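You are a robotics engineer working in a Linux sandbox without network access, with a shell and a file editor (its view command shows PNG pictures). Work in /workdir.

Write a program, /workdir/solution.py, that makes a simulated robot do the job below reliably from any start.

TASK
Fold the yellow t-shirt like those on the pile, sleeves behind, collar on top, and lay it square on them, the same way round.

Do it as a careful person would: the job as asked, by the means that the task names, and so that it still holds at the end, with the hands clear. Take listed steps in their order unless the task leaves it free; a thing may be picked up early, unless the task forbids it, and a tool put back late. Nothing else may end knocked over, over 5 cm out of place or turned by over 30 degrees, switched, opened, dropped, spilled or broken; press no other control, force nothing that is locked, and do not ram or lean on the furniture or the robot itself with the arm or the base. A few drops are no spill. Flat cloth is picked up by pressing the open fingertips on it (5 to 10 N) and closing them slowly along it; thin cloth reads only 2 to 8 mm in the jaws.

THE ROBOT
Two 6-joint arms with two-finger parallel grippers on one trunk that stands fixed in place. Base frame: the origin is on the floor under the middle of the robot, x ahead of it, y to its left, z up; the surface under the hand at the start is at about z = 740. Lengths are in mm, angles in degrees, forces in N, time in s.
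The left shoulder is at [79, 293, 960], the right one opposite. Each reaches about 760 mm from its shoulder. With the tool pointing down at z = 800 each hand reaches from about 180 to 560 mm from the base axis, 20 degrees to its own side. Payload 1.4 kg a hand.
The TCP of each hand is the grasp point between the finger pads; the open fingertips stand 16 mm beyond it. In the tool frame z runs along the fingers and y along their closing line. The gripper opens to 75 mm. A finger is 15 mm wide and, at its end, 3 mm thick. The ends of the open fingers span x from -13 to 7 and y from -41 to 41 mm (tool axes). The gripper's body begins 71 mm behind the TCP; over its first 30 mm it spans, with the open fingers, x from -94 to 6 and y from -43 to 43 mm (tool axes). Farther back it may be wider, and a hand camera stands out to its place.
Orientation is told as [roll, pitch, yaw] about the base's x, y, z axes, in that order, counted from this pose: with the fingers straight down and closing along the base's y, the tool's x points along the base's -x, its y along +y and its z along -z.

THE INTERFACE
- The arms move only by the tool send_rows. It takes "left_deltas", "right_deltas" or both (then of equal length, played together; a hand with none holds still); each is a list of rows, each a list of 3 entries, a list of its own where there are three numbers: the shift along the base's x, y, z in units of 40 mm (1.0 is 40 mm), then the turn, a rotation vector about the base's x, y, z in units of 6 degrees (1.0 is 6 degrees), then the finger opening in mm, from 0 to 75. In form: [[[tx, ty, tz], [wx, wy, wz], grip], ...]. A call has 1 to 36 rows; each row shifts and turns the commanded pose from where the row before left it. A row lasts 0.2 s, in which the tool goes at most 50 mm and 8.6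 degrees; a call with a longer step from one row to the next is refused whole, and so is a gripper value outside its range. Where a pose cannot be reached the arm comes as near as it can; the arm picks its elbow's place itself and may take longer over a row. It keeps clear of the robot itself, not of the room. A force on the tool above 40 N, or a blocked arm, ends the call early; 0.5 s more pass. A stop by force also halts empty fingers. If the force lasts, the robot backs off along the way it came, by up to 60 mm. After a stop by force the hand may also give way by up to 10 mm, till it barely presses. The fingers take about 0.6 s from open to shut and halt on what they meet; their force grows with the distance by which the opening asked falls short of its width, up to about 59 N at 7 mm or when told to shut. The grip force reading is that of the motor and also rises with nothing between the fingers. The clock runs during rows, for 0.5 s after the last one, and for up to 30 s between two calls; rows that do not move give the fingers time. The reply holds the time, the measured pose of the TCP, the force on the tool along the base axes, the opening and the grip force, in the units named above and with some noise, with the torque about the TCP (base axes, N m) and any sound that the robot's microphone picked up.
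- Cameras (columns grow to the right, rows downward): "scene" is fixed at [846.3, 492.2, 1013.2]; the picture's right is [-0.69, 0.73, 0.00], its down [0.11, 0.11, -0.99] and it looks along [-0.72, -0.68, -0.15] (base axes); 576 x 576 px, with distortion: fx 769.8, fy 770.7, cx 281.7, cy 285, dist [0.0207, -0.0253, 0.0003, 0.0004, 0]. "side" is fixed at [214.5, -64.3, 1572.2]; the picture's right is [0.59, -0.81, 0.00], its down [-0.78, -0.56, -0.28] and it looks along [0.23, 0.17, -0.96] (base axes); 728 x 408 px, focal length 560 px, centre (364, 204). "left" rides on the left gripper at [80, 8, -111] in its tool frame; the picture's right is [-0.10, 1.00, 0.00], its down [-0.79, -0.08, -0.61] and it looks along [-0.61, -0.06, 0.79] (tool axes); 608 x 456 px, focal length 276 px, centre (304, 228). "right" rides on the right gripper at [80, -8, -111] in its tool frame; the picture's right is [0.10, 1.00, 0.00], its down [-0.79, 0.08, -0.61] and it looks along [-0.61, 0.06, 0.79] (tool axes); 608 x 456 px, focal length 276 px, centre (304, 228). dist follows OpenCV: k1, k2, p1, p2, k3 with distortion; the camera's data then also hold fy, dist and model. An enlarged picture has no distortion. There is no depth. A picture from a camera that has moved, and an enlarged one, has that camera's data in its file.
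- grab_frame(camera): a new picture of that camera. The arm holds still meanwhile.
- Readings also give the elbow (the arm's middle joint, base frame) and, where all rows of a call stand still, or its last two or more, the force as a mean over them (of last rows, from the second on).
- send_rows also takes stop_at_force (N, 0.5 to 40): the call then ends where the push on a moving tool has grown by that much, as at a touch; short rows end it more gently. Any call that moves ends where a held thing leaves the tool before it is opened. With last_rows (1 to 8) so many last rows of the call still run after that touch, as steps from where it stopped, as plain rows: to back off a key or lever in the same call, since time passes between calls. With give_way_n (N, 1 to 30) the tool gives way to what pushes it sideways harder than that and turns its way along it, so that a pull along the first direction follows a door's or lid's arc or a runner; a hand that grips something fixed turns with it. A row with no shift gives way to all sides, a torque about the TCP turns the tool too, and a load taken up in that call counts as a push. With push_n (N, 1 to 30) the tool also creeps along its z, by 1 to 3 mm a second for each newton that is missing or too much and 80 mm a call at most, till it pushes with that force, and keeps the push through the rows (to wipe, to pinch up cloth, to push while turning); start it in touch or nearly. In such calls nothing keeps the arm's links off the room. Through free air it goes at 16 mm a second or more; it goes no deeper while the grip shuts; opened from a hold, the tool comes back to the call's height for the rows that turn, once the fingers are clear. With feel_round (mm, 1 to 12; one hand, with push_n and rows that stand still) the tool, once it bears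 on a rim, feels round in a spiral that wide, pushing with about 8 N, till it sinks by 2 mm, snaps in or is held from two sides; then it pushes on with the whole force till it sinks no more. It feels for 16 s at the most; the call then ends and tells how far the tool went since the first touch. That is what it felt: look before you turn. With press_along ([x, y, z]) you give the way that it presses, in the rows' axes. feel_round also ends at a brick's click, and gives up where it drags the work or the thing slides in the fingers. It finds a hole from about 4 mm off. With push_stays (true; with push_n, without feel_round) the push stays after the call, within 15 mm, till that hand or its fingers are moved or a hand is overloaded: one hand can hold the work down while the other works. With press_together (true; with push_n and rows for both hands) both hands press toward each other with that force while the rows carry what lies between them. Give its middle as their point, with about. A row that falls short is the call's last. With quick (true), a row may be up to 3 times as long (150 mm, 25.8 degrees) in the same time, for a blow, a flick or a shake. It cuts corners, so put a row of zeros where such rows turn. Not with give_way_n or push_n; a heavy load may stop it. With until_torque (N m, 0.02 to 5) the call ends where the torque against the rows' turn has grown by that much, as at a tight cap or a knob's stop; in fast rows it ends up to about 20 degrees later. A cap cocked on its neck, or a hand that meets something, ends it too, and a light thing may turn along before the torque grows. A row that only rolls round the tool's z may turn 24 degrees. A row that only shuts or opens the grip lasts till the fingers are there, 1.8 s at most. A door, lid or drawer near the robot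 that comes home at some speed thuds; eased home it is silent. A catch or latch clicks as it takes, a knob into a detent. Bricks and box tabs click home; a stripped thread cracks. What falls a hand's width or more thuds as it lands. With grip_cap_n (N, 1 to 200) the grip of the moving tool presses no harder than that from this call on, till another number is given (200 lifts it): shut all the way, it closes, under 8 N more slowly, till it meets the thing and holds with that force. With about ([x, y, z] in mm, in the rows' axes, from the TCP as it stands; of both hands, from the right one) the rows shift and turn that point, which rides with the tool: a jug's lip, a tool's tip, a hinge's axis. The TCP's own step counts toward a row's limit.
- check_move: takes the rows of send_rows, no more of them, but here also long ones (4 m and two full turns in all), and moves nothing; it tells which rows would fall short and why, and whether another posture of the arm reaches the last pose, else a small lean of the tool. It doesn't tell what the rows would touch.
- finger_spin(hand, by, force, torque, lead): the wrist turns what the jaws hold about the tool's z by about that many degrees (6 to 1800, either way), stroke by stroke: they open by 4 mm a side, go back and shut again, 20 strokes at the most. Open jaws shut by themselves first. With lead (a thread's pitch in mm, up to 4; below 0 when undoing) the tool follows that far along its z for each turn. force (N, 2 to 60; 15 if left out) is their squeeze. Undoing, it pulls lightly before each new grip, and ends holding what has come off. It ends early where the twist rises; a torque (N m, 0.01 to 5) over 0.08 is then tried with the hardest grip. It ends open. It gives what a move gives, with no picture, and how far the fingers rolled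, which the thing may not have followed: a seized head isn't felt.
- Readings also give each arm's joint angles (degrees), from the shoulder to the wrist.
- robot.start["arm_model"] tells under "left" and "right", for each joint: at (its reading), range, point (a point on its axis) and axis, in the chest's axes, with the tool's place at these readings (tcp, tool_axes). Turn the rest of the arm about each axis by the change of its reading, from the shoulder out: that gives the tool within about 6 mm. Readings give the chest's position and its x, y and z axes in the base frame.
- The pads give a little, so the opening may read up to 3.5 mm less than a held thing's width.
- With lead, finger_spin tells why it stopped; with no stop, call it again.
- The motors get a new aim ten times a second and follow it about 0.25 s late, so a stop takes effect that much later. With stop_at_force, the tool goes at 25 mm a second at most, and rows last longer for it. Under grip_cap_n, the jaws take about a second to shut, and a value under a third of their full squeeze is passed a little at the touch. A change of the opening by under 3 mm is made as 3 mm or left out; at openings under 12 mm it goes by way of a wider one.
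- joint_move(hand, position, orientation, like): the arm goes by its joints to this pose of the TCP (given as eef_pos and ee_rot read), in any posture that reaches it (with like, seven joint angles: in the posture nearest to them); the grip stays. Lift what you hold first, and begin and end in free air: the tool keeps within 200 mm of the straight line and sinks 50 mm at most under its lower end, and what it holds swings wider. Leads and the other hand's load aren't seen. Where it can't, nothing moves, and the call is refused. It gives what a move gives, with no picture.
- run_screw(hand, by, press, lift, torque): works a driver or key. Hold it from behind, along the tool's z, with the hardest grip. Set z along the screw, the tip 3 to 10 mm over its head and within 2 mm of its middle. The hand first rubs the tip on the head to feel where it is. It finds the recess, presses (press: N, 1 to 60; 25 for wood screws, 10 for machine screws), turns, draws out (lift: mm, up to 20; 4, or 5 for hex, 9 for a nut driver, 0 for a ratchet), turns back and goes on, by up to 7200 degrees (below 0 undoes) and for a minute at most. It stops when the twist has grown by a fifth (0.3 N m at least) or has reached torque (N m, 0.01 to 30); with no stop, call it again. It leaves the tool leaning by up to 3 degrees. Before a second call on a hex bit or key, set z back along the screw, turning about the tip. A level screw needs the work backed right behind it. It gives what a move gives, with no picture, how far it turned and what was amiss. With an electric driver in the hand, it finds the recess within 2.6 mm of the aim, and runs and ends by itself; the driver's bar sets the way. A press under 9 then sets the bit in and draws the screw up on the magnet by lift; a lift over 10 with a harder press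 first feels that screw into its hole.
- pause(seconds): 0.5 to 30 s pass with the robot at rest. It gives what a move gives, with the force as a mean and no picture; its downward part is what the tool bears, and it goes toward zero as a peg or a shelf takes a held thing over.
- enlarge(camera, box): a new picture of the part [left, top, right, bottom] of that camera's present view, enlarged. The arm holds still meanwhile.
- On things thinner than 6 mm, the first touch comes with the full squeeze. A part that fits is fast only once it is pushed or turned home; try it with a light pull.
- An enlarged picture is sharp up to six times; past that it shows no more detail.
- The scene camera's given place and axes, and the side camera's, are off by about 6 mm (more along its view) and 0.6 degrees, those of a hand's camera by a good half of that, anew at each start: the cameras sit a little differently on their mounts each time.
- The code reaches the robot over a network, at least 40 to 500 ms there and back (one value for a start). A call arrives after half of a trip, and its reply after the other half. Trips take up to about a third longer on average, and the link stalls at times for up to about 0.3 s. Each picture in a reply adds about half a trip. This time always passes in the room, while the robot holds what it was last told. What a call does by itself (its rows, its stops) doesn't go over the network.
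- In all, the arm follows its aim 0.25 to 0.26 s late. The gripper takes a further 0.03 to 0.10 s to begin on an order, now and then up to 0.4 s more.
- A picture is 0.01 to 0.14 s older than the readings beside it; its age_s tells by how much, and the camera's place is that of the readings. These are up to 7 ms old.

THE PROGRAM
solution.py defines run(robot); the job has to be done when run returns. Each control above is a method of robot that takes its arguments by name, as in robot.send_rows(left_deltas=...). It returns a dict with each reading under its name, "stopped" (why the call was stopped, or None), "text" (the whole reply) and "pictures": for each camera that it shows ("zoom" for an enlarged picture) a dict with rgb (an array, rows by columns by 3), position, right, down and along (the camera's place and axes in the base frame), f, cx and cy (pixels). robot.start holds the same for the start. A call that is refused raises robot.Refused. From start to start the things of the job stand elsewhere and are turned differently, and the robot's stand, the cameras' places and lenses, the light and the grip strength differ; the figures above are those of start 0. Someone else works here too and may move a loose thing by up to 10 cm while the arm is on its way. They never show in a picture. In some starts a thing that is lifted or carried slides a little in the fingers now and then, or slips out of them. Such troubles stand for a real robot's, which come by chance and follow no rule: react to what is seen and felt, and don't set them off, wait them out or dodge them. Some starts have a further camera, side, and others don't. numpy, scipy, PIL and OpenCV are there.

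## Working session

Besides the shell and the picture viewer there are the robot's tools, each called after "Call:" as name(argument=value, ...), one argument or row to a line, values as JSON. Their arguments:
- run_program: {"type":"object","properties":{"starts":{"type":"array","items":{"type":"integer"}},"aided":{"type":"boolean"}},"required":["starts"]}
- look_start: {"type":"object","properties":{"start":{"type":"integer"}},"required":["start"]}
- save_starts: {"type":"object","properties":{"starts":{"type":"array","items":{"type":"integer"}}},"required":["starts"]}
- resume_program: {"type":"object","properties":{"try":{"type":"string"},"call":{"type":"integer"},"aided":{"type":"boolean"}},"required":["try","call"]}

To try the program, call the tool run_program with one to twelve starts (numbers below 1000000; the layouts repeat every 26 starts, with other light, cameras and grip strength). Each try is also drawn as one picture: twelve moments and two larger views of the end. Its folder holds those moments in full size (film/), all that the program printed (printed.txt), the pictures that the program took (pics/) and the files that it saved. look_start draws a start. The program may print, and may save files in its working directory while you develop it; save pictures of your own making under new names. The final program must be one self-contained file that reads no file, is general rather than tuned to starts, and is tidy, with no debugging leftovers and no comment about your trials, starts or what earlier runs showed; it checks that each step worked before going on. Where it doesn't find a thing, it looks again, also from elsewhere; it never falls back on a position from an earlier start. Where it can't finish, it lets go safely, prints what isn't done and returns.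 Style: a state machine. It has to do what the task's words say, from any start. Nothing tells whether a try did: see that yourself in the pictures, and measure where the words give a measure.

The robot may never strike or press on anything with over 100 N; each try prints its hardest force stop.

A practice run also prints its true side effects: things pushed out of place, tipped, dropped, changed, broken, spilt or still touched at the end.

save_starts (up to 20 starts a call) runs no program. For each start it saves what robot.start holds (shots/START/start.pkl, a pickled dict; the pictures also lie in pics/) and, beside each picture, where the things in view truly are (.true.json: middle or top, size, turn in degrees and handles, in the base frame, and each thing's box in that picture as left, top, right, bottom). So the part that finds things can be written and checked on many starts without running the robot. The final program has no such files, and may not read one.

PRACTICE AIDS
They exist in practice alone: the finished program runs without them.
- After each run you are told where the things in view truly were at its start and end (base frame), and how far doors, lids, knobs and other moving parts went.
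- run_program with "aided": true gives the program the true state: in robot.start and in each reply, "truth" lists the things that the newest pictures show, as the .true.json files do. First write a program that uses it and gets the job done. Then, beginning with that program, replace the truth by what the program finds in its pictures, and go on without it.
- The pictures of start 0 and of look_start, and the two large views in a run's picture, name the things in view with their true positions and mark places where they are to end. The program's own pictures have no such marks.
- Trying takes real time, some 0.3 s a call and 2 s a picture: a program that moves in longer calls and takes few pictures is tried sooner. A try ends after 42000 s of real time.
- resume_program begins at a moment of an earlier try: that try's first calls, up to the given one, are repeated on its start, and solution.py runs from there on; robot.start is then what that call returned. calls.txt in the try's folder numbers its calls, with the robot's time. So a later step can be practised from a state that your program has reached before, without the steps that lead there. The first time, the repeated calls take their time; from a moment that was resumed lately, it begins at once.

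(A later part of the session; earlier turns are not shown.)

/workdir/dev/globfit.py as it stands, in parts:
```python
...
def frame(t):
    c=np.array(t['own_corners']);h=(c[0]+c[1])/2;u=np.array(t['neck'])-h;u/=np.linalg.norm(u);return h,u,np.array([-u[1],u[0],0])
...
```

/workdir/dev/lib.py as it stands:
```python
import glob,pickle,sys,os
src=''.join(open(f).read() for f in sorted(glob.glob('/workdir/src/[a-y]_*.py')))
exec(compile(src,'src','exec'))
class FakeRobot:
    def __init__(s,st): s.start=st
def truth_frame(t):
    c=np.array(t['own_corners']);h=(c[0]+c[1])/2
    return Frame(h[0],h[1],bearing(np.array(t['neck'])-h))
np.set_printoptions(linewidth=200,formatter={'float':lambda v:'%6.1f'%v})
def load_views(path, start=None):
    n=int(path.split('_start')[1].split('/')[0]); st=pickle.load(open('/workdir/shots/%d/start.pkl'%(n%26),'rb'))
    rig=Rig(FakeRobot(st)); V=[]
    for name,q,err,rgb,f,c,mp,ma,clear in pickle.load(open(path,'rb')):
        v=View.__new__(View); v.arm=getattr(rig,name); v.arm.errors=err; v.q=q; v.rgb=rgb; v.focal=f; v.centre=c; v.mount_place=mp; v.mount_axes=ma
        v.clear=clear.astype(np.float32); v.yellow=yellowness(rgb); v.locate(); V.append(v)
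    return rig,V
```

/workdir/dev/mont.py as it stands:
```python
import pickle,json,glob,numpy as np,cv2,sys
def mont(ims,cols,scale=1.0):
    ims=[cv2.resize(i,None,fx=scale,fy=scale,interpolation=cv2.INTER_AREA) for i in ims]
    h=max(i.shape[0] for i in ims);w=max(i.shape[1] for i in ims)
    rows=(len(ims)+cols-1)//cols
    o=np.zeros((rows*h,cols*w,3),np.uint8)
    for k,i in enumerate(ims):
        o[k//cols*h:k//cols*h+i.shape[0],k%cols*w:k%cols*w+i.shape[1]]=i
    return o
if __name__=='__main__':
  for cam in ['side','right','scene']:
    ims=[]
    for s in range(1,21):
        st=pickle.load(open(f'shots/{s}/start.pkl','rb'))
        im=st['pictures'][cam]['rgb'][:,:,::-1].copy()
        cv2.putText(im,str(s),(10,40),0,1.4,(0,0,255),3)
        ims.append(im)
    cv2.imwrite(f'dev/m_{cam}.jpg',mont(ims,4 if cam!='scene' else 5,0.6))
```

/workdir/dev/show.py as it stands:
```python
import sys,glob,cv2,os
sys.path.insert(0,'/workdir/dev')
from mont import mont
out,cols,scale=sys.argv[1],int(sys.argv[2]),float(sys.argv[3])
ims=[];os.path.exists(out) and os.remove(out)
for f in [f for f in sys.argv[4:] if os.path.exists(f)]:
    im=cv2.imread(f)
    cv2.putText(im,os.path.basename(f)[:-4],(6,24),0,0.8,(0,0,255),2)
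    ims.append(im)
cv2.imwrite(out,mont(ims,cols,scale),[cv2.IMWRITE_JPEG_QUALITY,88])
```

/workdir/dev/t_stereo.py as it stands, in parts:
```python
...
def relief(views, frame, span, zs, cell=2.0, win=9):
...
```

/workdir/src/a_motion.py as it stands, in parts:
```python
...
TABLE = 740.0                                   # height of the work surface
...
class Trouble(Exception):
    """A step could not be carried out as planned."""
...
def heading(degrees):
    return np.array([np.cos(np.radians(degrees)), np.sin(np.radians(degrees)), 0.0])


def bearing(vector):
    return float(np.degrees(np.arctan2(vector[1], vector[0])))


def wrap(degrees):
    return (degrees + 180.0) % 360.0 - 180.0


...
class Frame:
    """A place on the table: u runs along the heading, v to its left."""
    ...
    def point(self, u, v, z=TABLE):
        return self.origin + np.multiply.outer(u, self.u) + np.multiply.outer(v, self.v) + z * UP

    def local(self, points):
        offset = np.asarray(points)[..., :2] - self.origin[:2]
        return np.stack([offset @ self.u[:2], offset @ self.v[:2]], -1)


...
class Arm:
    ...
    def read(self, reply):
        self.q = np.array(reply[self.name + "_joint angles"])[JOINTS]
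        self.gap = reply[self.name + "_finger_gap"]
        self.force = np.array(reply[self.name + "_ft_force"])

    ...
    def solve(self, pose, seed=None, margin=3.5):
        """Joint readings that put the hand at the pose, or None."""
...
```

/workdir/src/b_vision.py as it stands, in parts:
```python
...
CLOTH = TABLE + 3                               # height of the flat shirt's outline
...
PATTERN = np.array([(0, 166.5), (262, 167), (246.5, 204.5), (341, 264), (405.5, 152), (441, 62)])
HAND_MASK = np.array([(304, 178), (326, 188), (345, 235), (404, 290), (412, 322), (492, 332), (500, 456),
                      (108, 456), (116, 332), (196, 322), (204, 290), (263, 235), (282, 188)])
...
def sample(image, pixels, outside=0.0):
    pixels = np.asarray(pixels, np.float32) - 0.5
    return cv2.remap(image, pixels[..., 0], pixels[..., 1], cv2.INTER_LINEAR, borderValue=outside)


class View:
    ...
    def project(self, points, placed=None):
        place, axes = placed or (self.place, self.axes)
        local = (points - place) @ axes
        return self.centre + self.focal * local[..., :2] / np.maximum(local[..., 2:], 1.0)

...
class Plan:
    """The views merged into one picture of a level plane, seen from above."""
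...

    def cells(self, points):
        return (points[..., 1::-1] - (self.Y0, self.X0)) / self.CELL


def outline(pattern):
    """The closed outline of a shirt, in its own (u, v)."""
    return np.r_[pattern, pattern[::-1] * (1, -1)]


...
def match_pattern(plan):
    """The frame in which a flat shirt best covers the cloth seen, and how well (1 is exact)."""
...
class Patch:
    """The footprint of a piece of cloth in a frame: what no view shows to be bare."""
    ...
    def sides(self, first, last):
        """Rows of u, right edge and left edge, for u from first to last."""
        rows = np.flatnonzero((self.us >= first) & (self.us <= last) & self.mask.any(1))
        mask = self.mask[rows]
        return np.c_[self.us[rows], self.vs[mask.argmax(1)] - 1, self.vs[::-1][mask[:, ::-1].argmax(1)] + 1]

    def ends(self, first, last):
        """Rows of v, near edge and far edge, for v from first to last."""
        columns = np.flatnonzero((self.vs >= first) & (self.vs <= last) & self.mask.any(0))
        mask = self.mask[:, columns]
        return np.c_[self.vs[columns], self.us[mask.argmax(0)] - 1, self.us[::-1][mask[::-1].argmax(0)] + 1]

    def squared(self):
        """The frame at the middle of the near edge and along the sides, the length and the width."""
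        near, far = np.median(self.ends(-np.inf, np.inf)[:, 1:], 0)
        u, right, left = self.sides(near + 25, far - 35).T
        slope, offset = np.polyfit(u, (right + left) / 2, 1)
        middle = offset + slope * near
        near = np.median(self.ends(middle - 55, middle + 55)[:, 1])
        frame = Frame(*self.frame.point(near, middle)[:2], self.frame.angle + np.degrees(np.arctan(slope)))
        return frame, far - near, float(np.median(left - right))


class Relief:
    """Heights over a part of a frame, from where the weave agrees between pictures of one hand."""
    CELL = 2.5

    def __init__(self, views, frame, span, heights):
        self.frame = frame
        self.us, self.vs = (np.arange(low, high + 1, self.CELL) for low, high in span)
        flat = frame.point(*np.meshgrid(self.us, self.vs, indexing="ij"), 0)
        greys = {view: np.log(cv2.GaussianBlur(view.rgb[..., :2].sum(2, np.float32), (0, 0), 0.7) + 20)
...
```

View /workdir/dev/v.jpg

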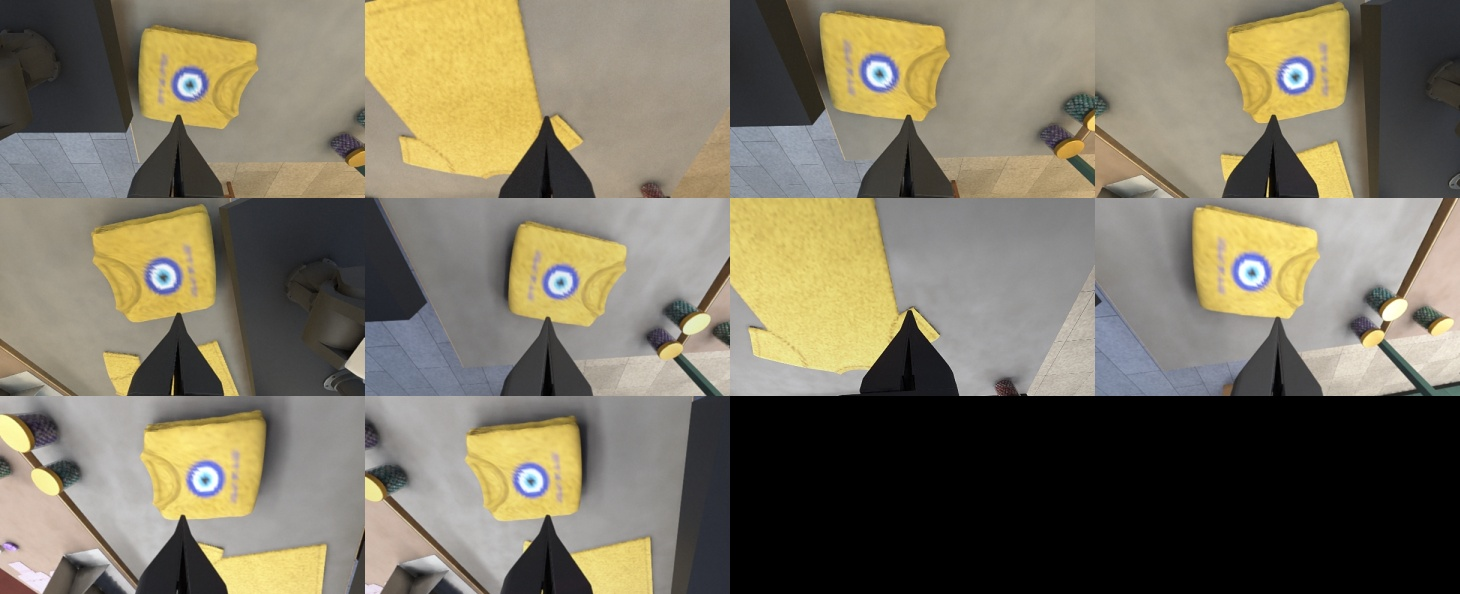

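```bash
cd /workdir; grep -h -A0 'GAPS' runs/01[345]_*/out.txt | awk '{z=0; for(i=2;i<=NF;i++) if($i<0.6) z=1; n++; m+=z} END{print n, "carries;", m, "with a zero gap"}'; grep -h 'PINCH\|GAPS' runs/01[345]_*/out.txt | grep -B2 'GAPS.* 0\.[0-5]' | head -30; python3 -c "
import json,glob
print(json.load(open(sorted(glob.glob('shots/3/pics/*side.true.json')+glob.glob('shots/3/pics/*right.true.json'))[0])))" | cut -c1-1500; grep -h 'sides\|fold v\|after first' runs/015_*/out.txt | cut -c1-170
```

```text
53 carries; 1 with a zero gap
{'time_s': 0.0, 'things': [{'name': 'yellow t-shirt', 'centre': [415.0, -22.0, 742.0], 'corners': [[170.0, -168.0, 742.0], [508.0, -283.0, 743.0], [551.0, 220.0, 743.0], [198.0, 164.0, 742.0]], 'top_z': 748.0, 'own_corners': [[170.0, -168.0, 742.0], [198.0, 164.0, 742.0], [551.0, 220.0, 743.0], [508.0, -283.0, 743.0]], 'lies_open': 1.0, 'neck': [617.0, -38.0, 742.0], 'box': [235, 0, 608, 294]}, {'name': 'folded yellow t-shirt', 'centre': [382.0, -492.0, 792.0], 'size': [189.0, 229.0, 21.0], 'yaw': -72.0, 'tilt': 0, 'foot_top_z': [782.0, 802.0], 'box': [0, 13, 142, 246]}, {'name': 'folded yellow t-shirt', 'centre': [388.0, -497.0, 771.0], 'size': [189.0, 229.0, 21.0], 'yaw': -71.0, 'tilt': 0, 'foot_top_z': [758.0, 783.0], 'box': [0, 3, 145, 204]}, {'name': 'folded yellow t-shirt', 'centre': [391.0, -488.0, 750.0], 'size': [189.0, 229.0, 21.0], 'yaw': -73.0, 'tilt': 0, 'foot_top_z': [738.0, 762.0], 'box': [9, 9, 158, 215]}]}
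after first 0.5373831775700935 [-4.0 -18.2] 1.8495832642407155
fold v [-93.0 -95.0 -95.0 -97.0 -97.0 -97.0 -99.0 -101.0 -105.0]
sides [[-87.0, -91.0, -91.0, -93.0, -95.0, -95.0, -99.0, -101.0, -103.0], [101.0, 101.0, 103.0, 103.0, 103.0, 103.0, 99.0, 95.0, 91.0]]
after first 0.4672897196261682 [-5.1 -14.6] 2.507553109161321
fold v [-93.0 -87.0 -87.0 -87.0 -87.0 -75.0 -67.0 -73.0 -39.0]
sides [[-103.0, -89.0, -81.0, -83.0, -83.0, -75.0, -71.0, -81.0, -43.0], [103.0, 103.0, 103.0, 103.0, 101.0, 97.0, 93.0, 89.0, 71.0]]
after first 0.5 [-9.0 -8.6] 1.6633776231078308
fold v [-85.0 -87.0 -87.0 -87.0 -85.0 -77.0 -71.0 -73.0 -57.0]
sides [[-97.0, -95.0, -91.0, -87.0, -85.0, -79.0, -73.0, -73.0, -53.0], [83.0, 89.0, 93.0, 99.0, 103.0, 105.0, 107.0, 121.0, 119.0]]
after first 0.5327102803738317 [-6.9 -11.4] 1.3617268625134944
fold v [-99.0 -99.0 -93.0 -89.0 -85.0 -71.0 -61.0 -55.0 -49.0]
sides [[-95.0, -95.0, -89.0, -87.0, -83.0, -71.0, -63.0, -57.0, -49.0], [101.0, 103.0, 103.0, 105.0, 107.0, 107.0, 109.0, 111.0, 125.0]]
after first 0.5420560747663551 [-1.4 -7.8] 1.0661926347930417
fold v [-93.0 -93.0 -93.0 -91.0 -85.0 -71.0 -67.0 -65.0 -61.0]
after first 0.514018691588785 [-11.4 4.4] -0.26688415806874133
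fold v [-65.0 -77.0 -71.0 -75.0 -79.0 -79.0 -81.0 -85.0 -83.0]
sides [[-77.0, -79.0, -73.0, -75.0, -79.0, -81.0, -83.0, -85.0, -83.0], [89.0, 93.0, 97.0, 99.0, 101.0, 99.0, 95.0, 91.0, 85.0]]
after first 0.5280373831775701 [-1.4 -28.0] 4.052518831873439
fold v [-77.0 -77.0 -75.0 -71.0 -63.0 -51.0 -49.0 -49.0 -27.0]
sides [[-75.0, -73.0, -71.0, -69.0, -63.0, -55.0, -55.0, -53.0, -19.0], [87.0, 91.0, 99.0, 103.0, 105.0, 103.0, 99.0, 97.0, 89.0]]
```

```bash
cd /workdir; python3 - <<'E'
import sys,re,ast; sys.path.insert(0,'dev')
from lib import *
for d in sorted(glob.glob('runs/01[45]_*')):
    L=open(d+'/out.txt').read().split('\n')
    for i,l in enumerate(L):
        if l.startswith('TRUTH c_one'):
            m=re.match(r'TRUTH \S+ (\[\[.*?\]\]) (\[.*?\]) (\S+)',l); c=np.array(ast.literal_eval(m[1])); n=np.array(ast.literal_eval(m[2]))
            h=bearing(c[2]-c[1])-np.degrees(np.arctan2(264-166.5,341)); o=c[1]-166.5*heading(h+90); f=Frame(*o[:2],h)
            k=[j for j in range(i) if L[j].startswith('GAPS')][-1]
            print(d[5:], 'hem',f.local(c[0]),'sleeve tip',f.local(c[3]),c[3][2],'neck',f.local(n), [x for x in L[:i] if x.startswith('PINCH')][-1][-3:], [x for x in L if x.startswith('fold v')][:1])
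            if '015' in d: print('      ', L[k-3][L[k-3].index('t='):][:90] if L[k-3].startswith('  #') else L[k-4][L[k-4].index('t='):][:90], '|', L[k-1][L[k-1].index(' r '):][:80])
E
python3 dev/show.py dev/v.jpg 8 0.75 runs/015_start*/c_one.jpg
```

```text
014_start625 hem [  17.1  -29.7] sleeve tip [ 312.4   98.4] 754.0 neck [ 433.6   17.3] 2.9 ['fold v [-81.0 -83.0 -81.0 -79.0 -81.0 -79.0 -75.0 -73.0 -67.0]']
014_start654 hem [  23.2  -33.4] sleeve tip [ 345.0   51.6] 767.0 neck [ 434.7   15.8] 2.9 ['fold v [-87.0 -87.0 -87.0 -85.0 -87.0 -87.0 -89.0 -91.0 -87.0]']
014_start681 hem [  21.5  -50.6] sleeve tip [ 324.4   88.8] 763.0 neck [ 428.2   26.8] 3.0 ['fold v [-79.0 -81.0 -81.0 -81.0 -79.0 -75.0 -73.0 -73.0 -69.0]']
014_start738 hem [  15.9  -39.6] sleeve tip [ 325.5   77.8] 754.0 neck [ 436.2   17.2] 3.2 ['fold v [-91.0 -91.0 -91.0 -91.0 -93.0 -89.0 -85.0 -83.0 -79.0]']
014_start764 hem [  26.8  -61.2] sleeve tip [ 334.0   91.7] 754.0 neck [ 435.9   17.9] 4.2 ['fold v [-87.0 -85.0 -85.0 -85.0 -85.0 -83.0 -83.0 -83.0 -81.0]']
014_start793 hem [  25.5  -56.9] sleeve tip [ 337.5   72.1] 762.0 neck [ 426.9   30.7] 3.2 ['fold v [-81.0 -87.0 -89.0 -87.0 -85.0 -83.0 -85.0 -83.0 -79.0]']
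015_start625 hem [  20.5  -78.0] sleeve tip [ 349.9   46.2] 752.0 neck [ 433.8   15.8] 2.8 ['fold v [-93.0 -95.0 -95.0 -97.0 -97.0 -97.0 -99.0 -101.0 -105.0]']
       t=74.5 r [577.0 -189.6 758.1] [1.5 -13.2 -31.3] g2.8 F[-7.3 -4.2 7.2]   |  r [593.0 -4.6 769.8] [-1.5 -33.6 30.5] g2.8 F[-0.1 0.8 1.7]  
015_start654 hem [  29.4  -86.0] sleeve tip [ 331.8    8.2] 769.0 neck [ 424.3   39.8] 2.9 ['fold v [-93.0 -87.0 -87.0 -87.0 -87.0 -75.0 -67.0 -73.0 -39.0]']
       t=79.0 r [590.8 -201.7 757.6] [2.0 -18.0 -34.0] g2.9 F[-7.9 -1.9 7.7]   |  r [601.7 -21.6 768.0] [0.7 -32.7 27.5] g2.6 F[-7.4 -2.5 0.5]  
015_start681 hem [  31.8  -71.1] sleeve tip [ 334.8   -0.7] 776.0 neck [ 427.3   42.4] 2.5 ['fold v [-85.0 -87.0 -87.0 -87.0 -85.0 -77.0 -71.0 -73.0 -57.0]']
       t=65.4 r [617.0 -152.4 756.9] [3.5 -26.1 -25.6] g2.5 F[-7.6 -3.3 7.3]   |  r [591.8 25.3 766.4] [2.5 -38.4 36.4] g2.5 F[1.5 -0.4 1.2]  
015_start738 hem [  21.6  -67.2] sleeve tip [ 347.7   39.9] 759.0 neck [ 418.1   56.0] 3.0 ['fold v [-99.0 -99.0 -93.0 -89.0 -85.0 -71.0 -61.0 -55.0 -49.0]']
       t=69.0 r [585.5 -200.4 756.9] [0.5 -15.7 -28.1] g3.0 F[-6.6 -2.5 6.4]   |  r [584.7 -16.0 764.9] [-0.7 -31.1 33.1] g2.7 F[0.0 0.7 1.3]  
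015_start764 hem [  26.2  -86.2] sleeve tip [ 346.0   29.5] 765.0 neck [ 419.3   43.9] 3.2 ['fold v [-93.0 -93.0 -93.0 -91.0 -85.0 -71.0 -67.0 -65.0 -61.0]']
       t=76.9 r [581.4 -200.7 757.0] [-0.1 -14.9 -27.8] g3.2 F[-6.7 -2.1 7.0]   |  r [583.2 -21.6 765.0] [-0.7 -28.8 33.7] g3.0 F[-1.3 -1.4 2.5]  
015_start793 hem [  32.4  -83.2] sleeve tip [ 350.1   58.9] 760.0 neck [ 431.4   23.7] 4.8 ['fold v [-65.0 -77.0 -71.0 -75.0 -79.0 -79.0 -81.0 -85.0 -83.0]']
       t=72.8 r [598.1 -195.9 760.3] [1.7 -21.1 -32.0] g4.8 F[-5.1 -2.4 6.8]   |  r [597.0 -7.5 773.2] [-1.3 -34.5 30.3] g4.6 F[-0.5 -0.1 1.3]  
015_start821 hem [  16.9  -34.4] sleeve tip [ 358.4   44.8] 763.0 neck [ 422.0   58.3] 3.0 ['fold v [-77.0 -77.0 -75.0 -71.0 -63.0 -51.0 -49.0 -49.0 -27.0]']
       t=65.6 r [602.2 -199.1 760.8] [3.0 -22.0 -34.7] g3.0 F[-6.5 -2.6 6.1]   |  r [601.6 -12.4 773.8] [-0.4 -35.0 27.5] g3.0 F[0.2 0.6 2.3]  
```

View /workdir/dev/v.jpg

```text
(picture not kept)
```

```bash
cd /workdir; cp -r src dev/src_old; python3 - <<'E'
s=open('src/b_vision.py').read()
i=s.index("class Relief:")
open('dev/relief.py','w').write("\n\n"+s[i:])
s=s[:i].rstrip()+"\n"
old=s[s.index("    def squared(self):"):]
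new='''    def box(self):
        """The middle of the smallest rectangle round the footprint, and the heading of one of its sides."""
        rows, columns = np.nonzero(self.mask)
        middle, _, angle = cv2.minAreaRect(np.float32(np.c_[self.us[rows], self.vs[columns]]))
        return self.frame.point(*middle), self.frame.angle + angle

    def collar(self):
        """The far end taken as a collar: u of its tips, v of its middle, and how badly that shape fits."""
        near, far = np.median(self.ends(-np.inf, np.inf)[:, 1:], 0)
        middle = np.median(self.sides(far - 90, far - 40)[:, 1:].mean(1))
        best = np.nan, np.nan, np.inf
        for centre in middle + np.arange(-30, 31):
            v, _, end = self.ends(centre - 74, centre + 74).T
            if len(v) > 60:
                tips = end - np.interp(np.abs(v - centre), *COLLAR_LINE.T)
                line = np.polyfit(v - centre, tips, 1)
                misfit = np.abs(tips - np.polyval(line, v - centre)).mean()
                if misfit < best[2]:
                    best = line[1], centre, misfit
        return best


class Folded:
    """A shirt folded to an oblong. Its frame is at the middle of the near end and heads for the far one."""

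    def __init__(self, views, middle, angle, z, half_length=200):
        span = (-half_length, half_length), (-220, 220)
        for _ in range(2):
            patch = Patch(views, Frame(*middle[:2], angle), (0, 0), z, span)
            near, far = np.median(patch.ends(-np.inf, np.inf)[:, 1:], 0)
            if far - near < 110:
                raise Trouble("the shirt does not look folded")
            u, right, left = patch.sides(near + 20, far - 35).T
            slope, offset = np.polyfit(u, (right + left) / 2, 1)
            v, end, _ = patch.ends(offset + slope * near - 60, offset + slope * near + 60).T
            share = 150.0 ** 2 / (150.0 ** 2 + (far - near) ** 2)       # a short oblong also goes by its end
            middle = patch.frame.point((near + far) / 2, offset + slope * (near + far) / 2)
            angle += np.degrees(np.arctan((1 - share) * slope - share * np.polyfit(v, end, 1)[0]))
        self.frame = Frame(*(middle + (np.median(end) - (near + far) / 2) * heading(angle))[:2], angle)
        self.patch = Patch(views, self.frame, (100, 0), z, ((-60, 2 * half_length), span[1]))
        self.length, self.neck, self.misfit = self.patch.collar()
        self.width = float(np.median(left - right))

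    def middle(self):
        return self.frame.point(self.length / 2, 0)


def find_print(views, near):
    """Where the print on a shirt's front is, near a point; None unless two views show all of it."""
    steps = np.arange(-150, 151, 1.5)
    points = Frame(*near[:2], 0).point(*np.meshgrid(steps, steps, indexing="ij"), near[2])
    crossings, places = [], []
    for view in views:
        pixels = view.project(points)
        rgb, clear = sample(view.rgb, pixels).astype(float), sample(view.clear, pixels) > 0.99
        blue = clear & (rgb[..., 2] - rgb[..., 0] > 0.1 * (rgb.max(2) + 25))
        for contour in cv2.findContours(blue.astype(np.uint8), cv2.RETR_EXTERNAL, cv2.CHAIN_APPROX_NONE)[0]:
            disc = cv2.drawContours(np.zeros(blue.shape, np.uint8), [cv2.convexHull(contour)], 0, 1, -1)
            rim = cv2.dilate(disc, np.ones((9, 9), np.uint8)) > disc
            if disc.sum() > 800 and clear[rim].mean() > 0.97 and (sample(view.yellow, pixels)[rim] > 0.3).mean() > 0.3:
                ray = points[disc > 0].mean(0) - view.place
                crossings.append(np.eye(3) - np.outer(ray, ray) / (ray @ ray))
                places.append(view.place)
    if len(places) < 2:
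        return None
    return np.linalg.solve(sum(crossings), sum(crossing @ place for crossing, place in zip(crossings, places)))


def find_heap(views, frame):
    """The middle of the largest piece of cloth that is not the flat shirt in the frame, or None."""
    plan = Plan(views, TABLE + 45)
    flat = np.zeros(plan.SHAPE, np.uint8)
    cv2.fillPoly(flat, [np.round(plan.cells(frame.point(*outline(PATTERN).T))).astype(np.int32)], 1)
    other = np.uint8(plan.cloth > 0.5) > cv2.dilate(flat, np.ones((13, 13), np.uint8))
    depth = cv2.distanceTransform(other.astype(np.uint8), cv2.DIST_L2, 5) * plan.CELL
    if depth.max() < 50:
        return None
    count, parts = cv2.connectedComponents(np.uint8(depth > 0.6 * depth.max()))
    return plan.points[parts == parts.flat[depth.argmax()]].mean(0)


def measure_pile(views, near):
    """The top shirt of the pile near a point and the height of its top."""
    mark = find_print(views, near)
    if mark is None:
        raise Trouble("the top of the pile does not show")
    middle, angle = Patch(views, Frame(*mark[:2], 0), (0, 0), mark[2] - 5, ((-200, 200),) * 2).box()
    turns = [Folded(views, middle, angle + quarter, mark[2] - 5) for quarter in (0, 90, 180, 270)]
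    pile = min(turns, key=lambda folded: folded.misfit + 100 * (folded.width > folded.length))
    pile.frame.angle = wrap(pile.frame.angle)
    return pile, mark[2]
'''
s=s.replace(old,new)
s=s.replace("HAND_MASK = ","# The top edge from the middle outward, as (across, along from the collar's tips).\nCOLLAR_LINE = np.array([(0, -16), (25, -14), (42, -9), (55, 0), (62, -9), (152, -44.5)])\nHAND_MASK = ",1)
s=s.replace("    count, parts = cv2.connectedComponents(np.uint8(depth > 0.6 * depth.max()))","    parts = cv2.connectedComponents(np.uint8(depth > 0.6 * depth.max()))[1]")
open('src/b_vision.py','w').write(s)
E
cat > dev/t_pile2.py <<'E'
import sys,re,ast,time; sys.path.insert(0,'dev')
from lib import *
prof=[]
for d in sorted(glob.glob('runs/015_*')):
    t=[ast.literal_eval(l[5:]) for l in open(d+'/out.txt') if l.startswith('PILE')][0]
    c=np.array(t['centre']); q=Frame(*c[:2],t['yaw']+90)
    rig,S=load_views(d+'/v_survey.pkl'); f,_=match_pattern(Plan(S)); h=find_heap(S,f)
    rig,V=load_views(d+'/v_pile.pkl'); t0=time.time()
    p,z=measure_pile(V,h if h is not None else c); t1=time.time()-t0
    print(d[-3:], 'heap', None if h is None else q.local(h), 'mid', q.local(p.middle()), 'ang %.1f L %.0f W %.0f neck %.0f misfit %.1f z %.1f  %.1fs'%(p.frame.angle-q.angle,p.length,p.width,p.neck,p.misfit,z,t1), [round(Folded(V,c,q.angle+k,z-5).misfit,1) for k in (90,180,270)])
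    v,_,e=p.patch.ends(p.neck-90,p.neck+90).T; prof.append(np.interp(np.arange(-88,89,8),v-p.neck,e-p.length))
    if os.path.exists(d+'/v_e_two.pkl'):
        rig,V=load_views(d+'/v_e_two.pkl'); s=Folded(V,np.array([500,15,0]),0,CLOTH,300); print('     strip',s.frame.origin,'%.1f L %.0f W %.0f neck %.0f misfit %.1f'%(s.frame.angle,s.length,s.width,s.neck,s.misfit))
        if '625' in d: v,_,e=s.patch.ends(s.neck-90,s.neck+90).T; print(np.interp(np.arange(-88,89,8),v-s.neck,e-s.length).round())
print(np.arange(-88,89,8)); print(np.mean(prof,0).round())
E
python3 dev/t_pile2.py
```

```text
Traceback (most recent call last):
  File "/workdir/dev/t_pile2.py", line 9, in <module>
    p,z=measure_pile(V,h if h is not None else c); t1=time.time()-t0
        ~~~~~~~~~~~~^^^^^^^^^^^^^^^^^^^^^^^^^^^^^
  File "src", line 706, in measure_pile
lib.Trouble: the top of the pile does not show
```

```bash
cd /workdir; cat > dev/t3.py <<'E'
import sys,re,ast,time; sys.path.insert(0,'dev')
from lib import *
from mont import mont
ims=[]
for d in sorted(glob.glob('runs/015_*')):
    t=[ast.literal_eval(l[5:]) for l in open(d+'/out.txt') if l.startswith('PILE')][0]
    rig,S=load_views(d+'/v_survey.pkl'); f,_=match_pattern(Plan(S)); h=find_heap(S,f); print(d,t['centre'],h)
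    p=Plan(S,785); ims.append(np.dstack([np.uint8(p.cloth*200+p.seen*50)]*3)[::-1,::-1])
cv2.imwrite('dev/v.jpg',mont(ims,4,0.6))
E
python3 dev/t3.py
```

```text
runs/015_start625 [297.0, -369.0, 792.0] [ 879.2  291.6  785.0]
runs/015_start654 [444.0, -409.0, 792.0] None
runs/015_start681 [368.0, -347.0, 792.0] None
runs/015_start711 [415.0, -348.0, 792.0] None
runs/015_start738 [399.0, -399.0, 792.0] None
runs/015_start764 [399.0, -399.0, 792.0] [ 902.0  262.8  785.0]
runs/015_start793 [371.0, -384.0, 792.0] None
runs/015_start821 [388.0, -470.0, 792.0] None
```

View /workdir/dev/v.jpg

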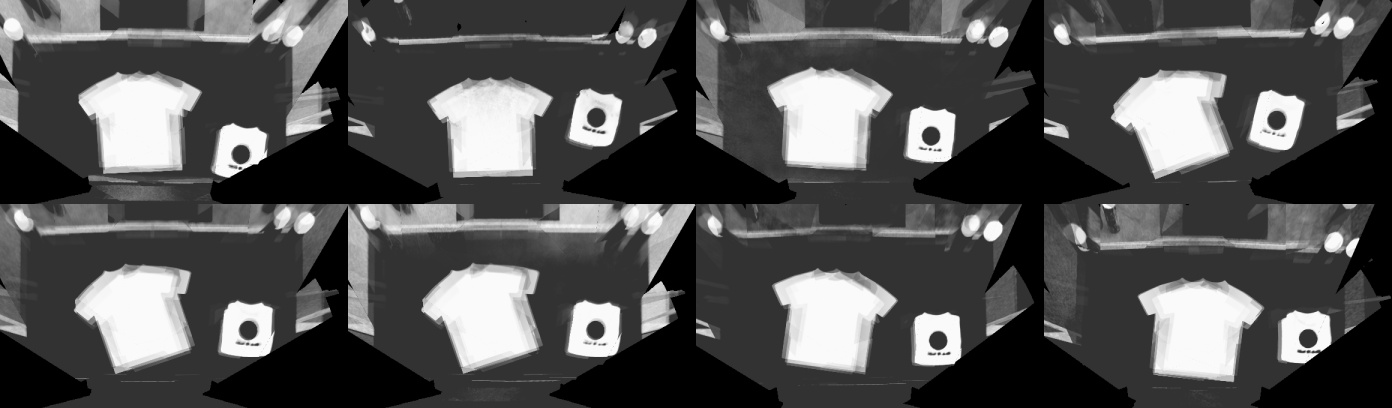

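```bash
cd /workdir; python3 - <<'E'
s=open('src/b_vision.py').read()
old=s[s.index("def find_heap"):s.index("def measure_pile")]
new='''def find_pile(views):
    """About where the pile is, from the cloth round its print; None if no view shows it."""
    plan = Plan(views, TABLE + 55)
    radius = np.hypot(*(np.indices((61, 61)) - 30)) * plan.CELL
    ring, disc = (np.float32(part) / part.sum() for part in ((radius > 42) & (radius < 72), radius < 26))
    score = np.minimum(cv2.filter2D(np.float32(plan.cloth), -1, ring),
                       cv2.filter2D(np.float32(plan.seen * (1 - plan.cloth)), -1, disc))
    return plan.points[np.unravel_index(score.argmax(), score.shape)] if score.max() > 0.72 else None


'''
s=s.replace(old,new)
old=s[s.index("    def cells(self"):s.index("def outline(pattern)")]
s=s.replace(old,"\n")
open('src/b_vision.py','w').write(s)
E
sed -i 's/f,_=match_pattern(Plan(S)); h=find_heap(S,f)/h=find_pile(S)/' dev/t_pile2.py; python3 dev/t_pile2.py
```

```text
625 heap [  -7.5    2.9] mid [  -1.0   -6.2] ang -0.8 L 218 W 180 neck 7 misfit 2.7 z 802.8  0.2s [np.float64(3.5), np.float64(5.1), np.float64(3.3)]
     strip [ 276.2   22.3    0.0] -2.1 L 443 W 196 neck 4 misfit 1.2
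[ -22.0  -18.0  -14.0  -10.0   -4.0   -4.0   -8.0  -12.0  -14.0  -14.0  -16.0  -16.0  -14.0  -14.0  -12.0  -10.0   -8.0   -4.0   -4.0  -10.0  -14.0  -14.0  -28.0]
654 heap [ -13.9    8.4] mid [   1.9   -0.6] ang 0.3 L 218 W 178 neck 6 misfit 2.8 z 798.1  0.2s [np.float64(3.6), np.float64(4.8), np.float64(3.6)]
     strip [ 271.3    8.7    0.0] 3.2 L 430 W 184 neck 1 misfit 6.5
681 heap [  -8.7    6.1] mid [   2.3   -5.6] ang -0.7 L 218 W 180 neck 7 misfit 2.8 z 799.3  0.2s [np.float64(3.6), np.float64(4.6), np.float64(3.4)]
     strip [ 269.0  -20.1    0.0] 17.2 L 440 W 184 neck -4 misfit 1.1
711 heap [   3.4   14.6] mid [  12.3    7.9] ang 2.0 L 220 W 178 neck 7 misfit 2.7 z 800.8  0.2s [np.float64(3.7), np.float64(4.4), np.float64(3.4)]
738 heap [   0.9    1.6] mid [   8.4   -2.2] ang -0.3 L 217 W 182 neck 2 misfit 2.8 z 799.5  0.2s [np.float64(3.6), np.float64(4.4), np.float64(3.6)]
     strip [ 269.0   -8.2    0.0] 8.2 L 430 W 190 neck 13 misfit 1.9
764 heap [   0.4    6.6] mid [   9.6   -1.3] ang -0.4 L 221 W 182 neck 2 misfit 2.8 z 800.9  0.2s [np.float64(3.8), np.float64(4.5), np.float64(3.5)]
     strip [ 271.6   -7.4    0.0] 7.1 L 438 W 188 neck 4 misfit 1.9
793 heap [ -13.5   14.0] mid [   1.7   -0.6] ang 0.9 L 214 W 176 neck 7 misfit 3.5 z 804.8  0.2s [np.float64(3.9), np.float64(4.7), np.float64(3.8)]
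     strip [ 253.4   17.6    0.0] 3.3 L 443 W 176 neck -1 misfit 0.8
821 heap [ -20.7   12.1] mid [  -3.2   -6.4] ang 1.1 L 210 W 175 neck -2 misfit 3.3 z 797.9  0.2s [np.float64(3.7), np.float64(4.4), np.float64(3.4)]
     strip [ 276.0  -17.8    0.0] 7.9 L 424 W 164 neck -11 misfit 6.2
[-88 -80 -72 -64 -56 -48 -40 -32 -24 -16  -8   0   8  16  24  32  40  48  56  64  72  80  88]
[ -23.0  -18.0  -16.0  -14.0   -8.0   -4.0   -7.0   -9.0  -12.0  -13.0  -14.0  -14.0  -13.0  -12.0  -11.0   -9.0   -6.0   -4.0  -10.0  -14.0  -16.0  -21.0  -32.0]
```

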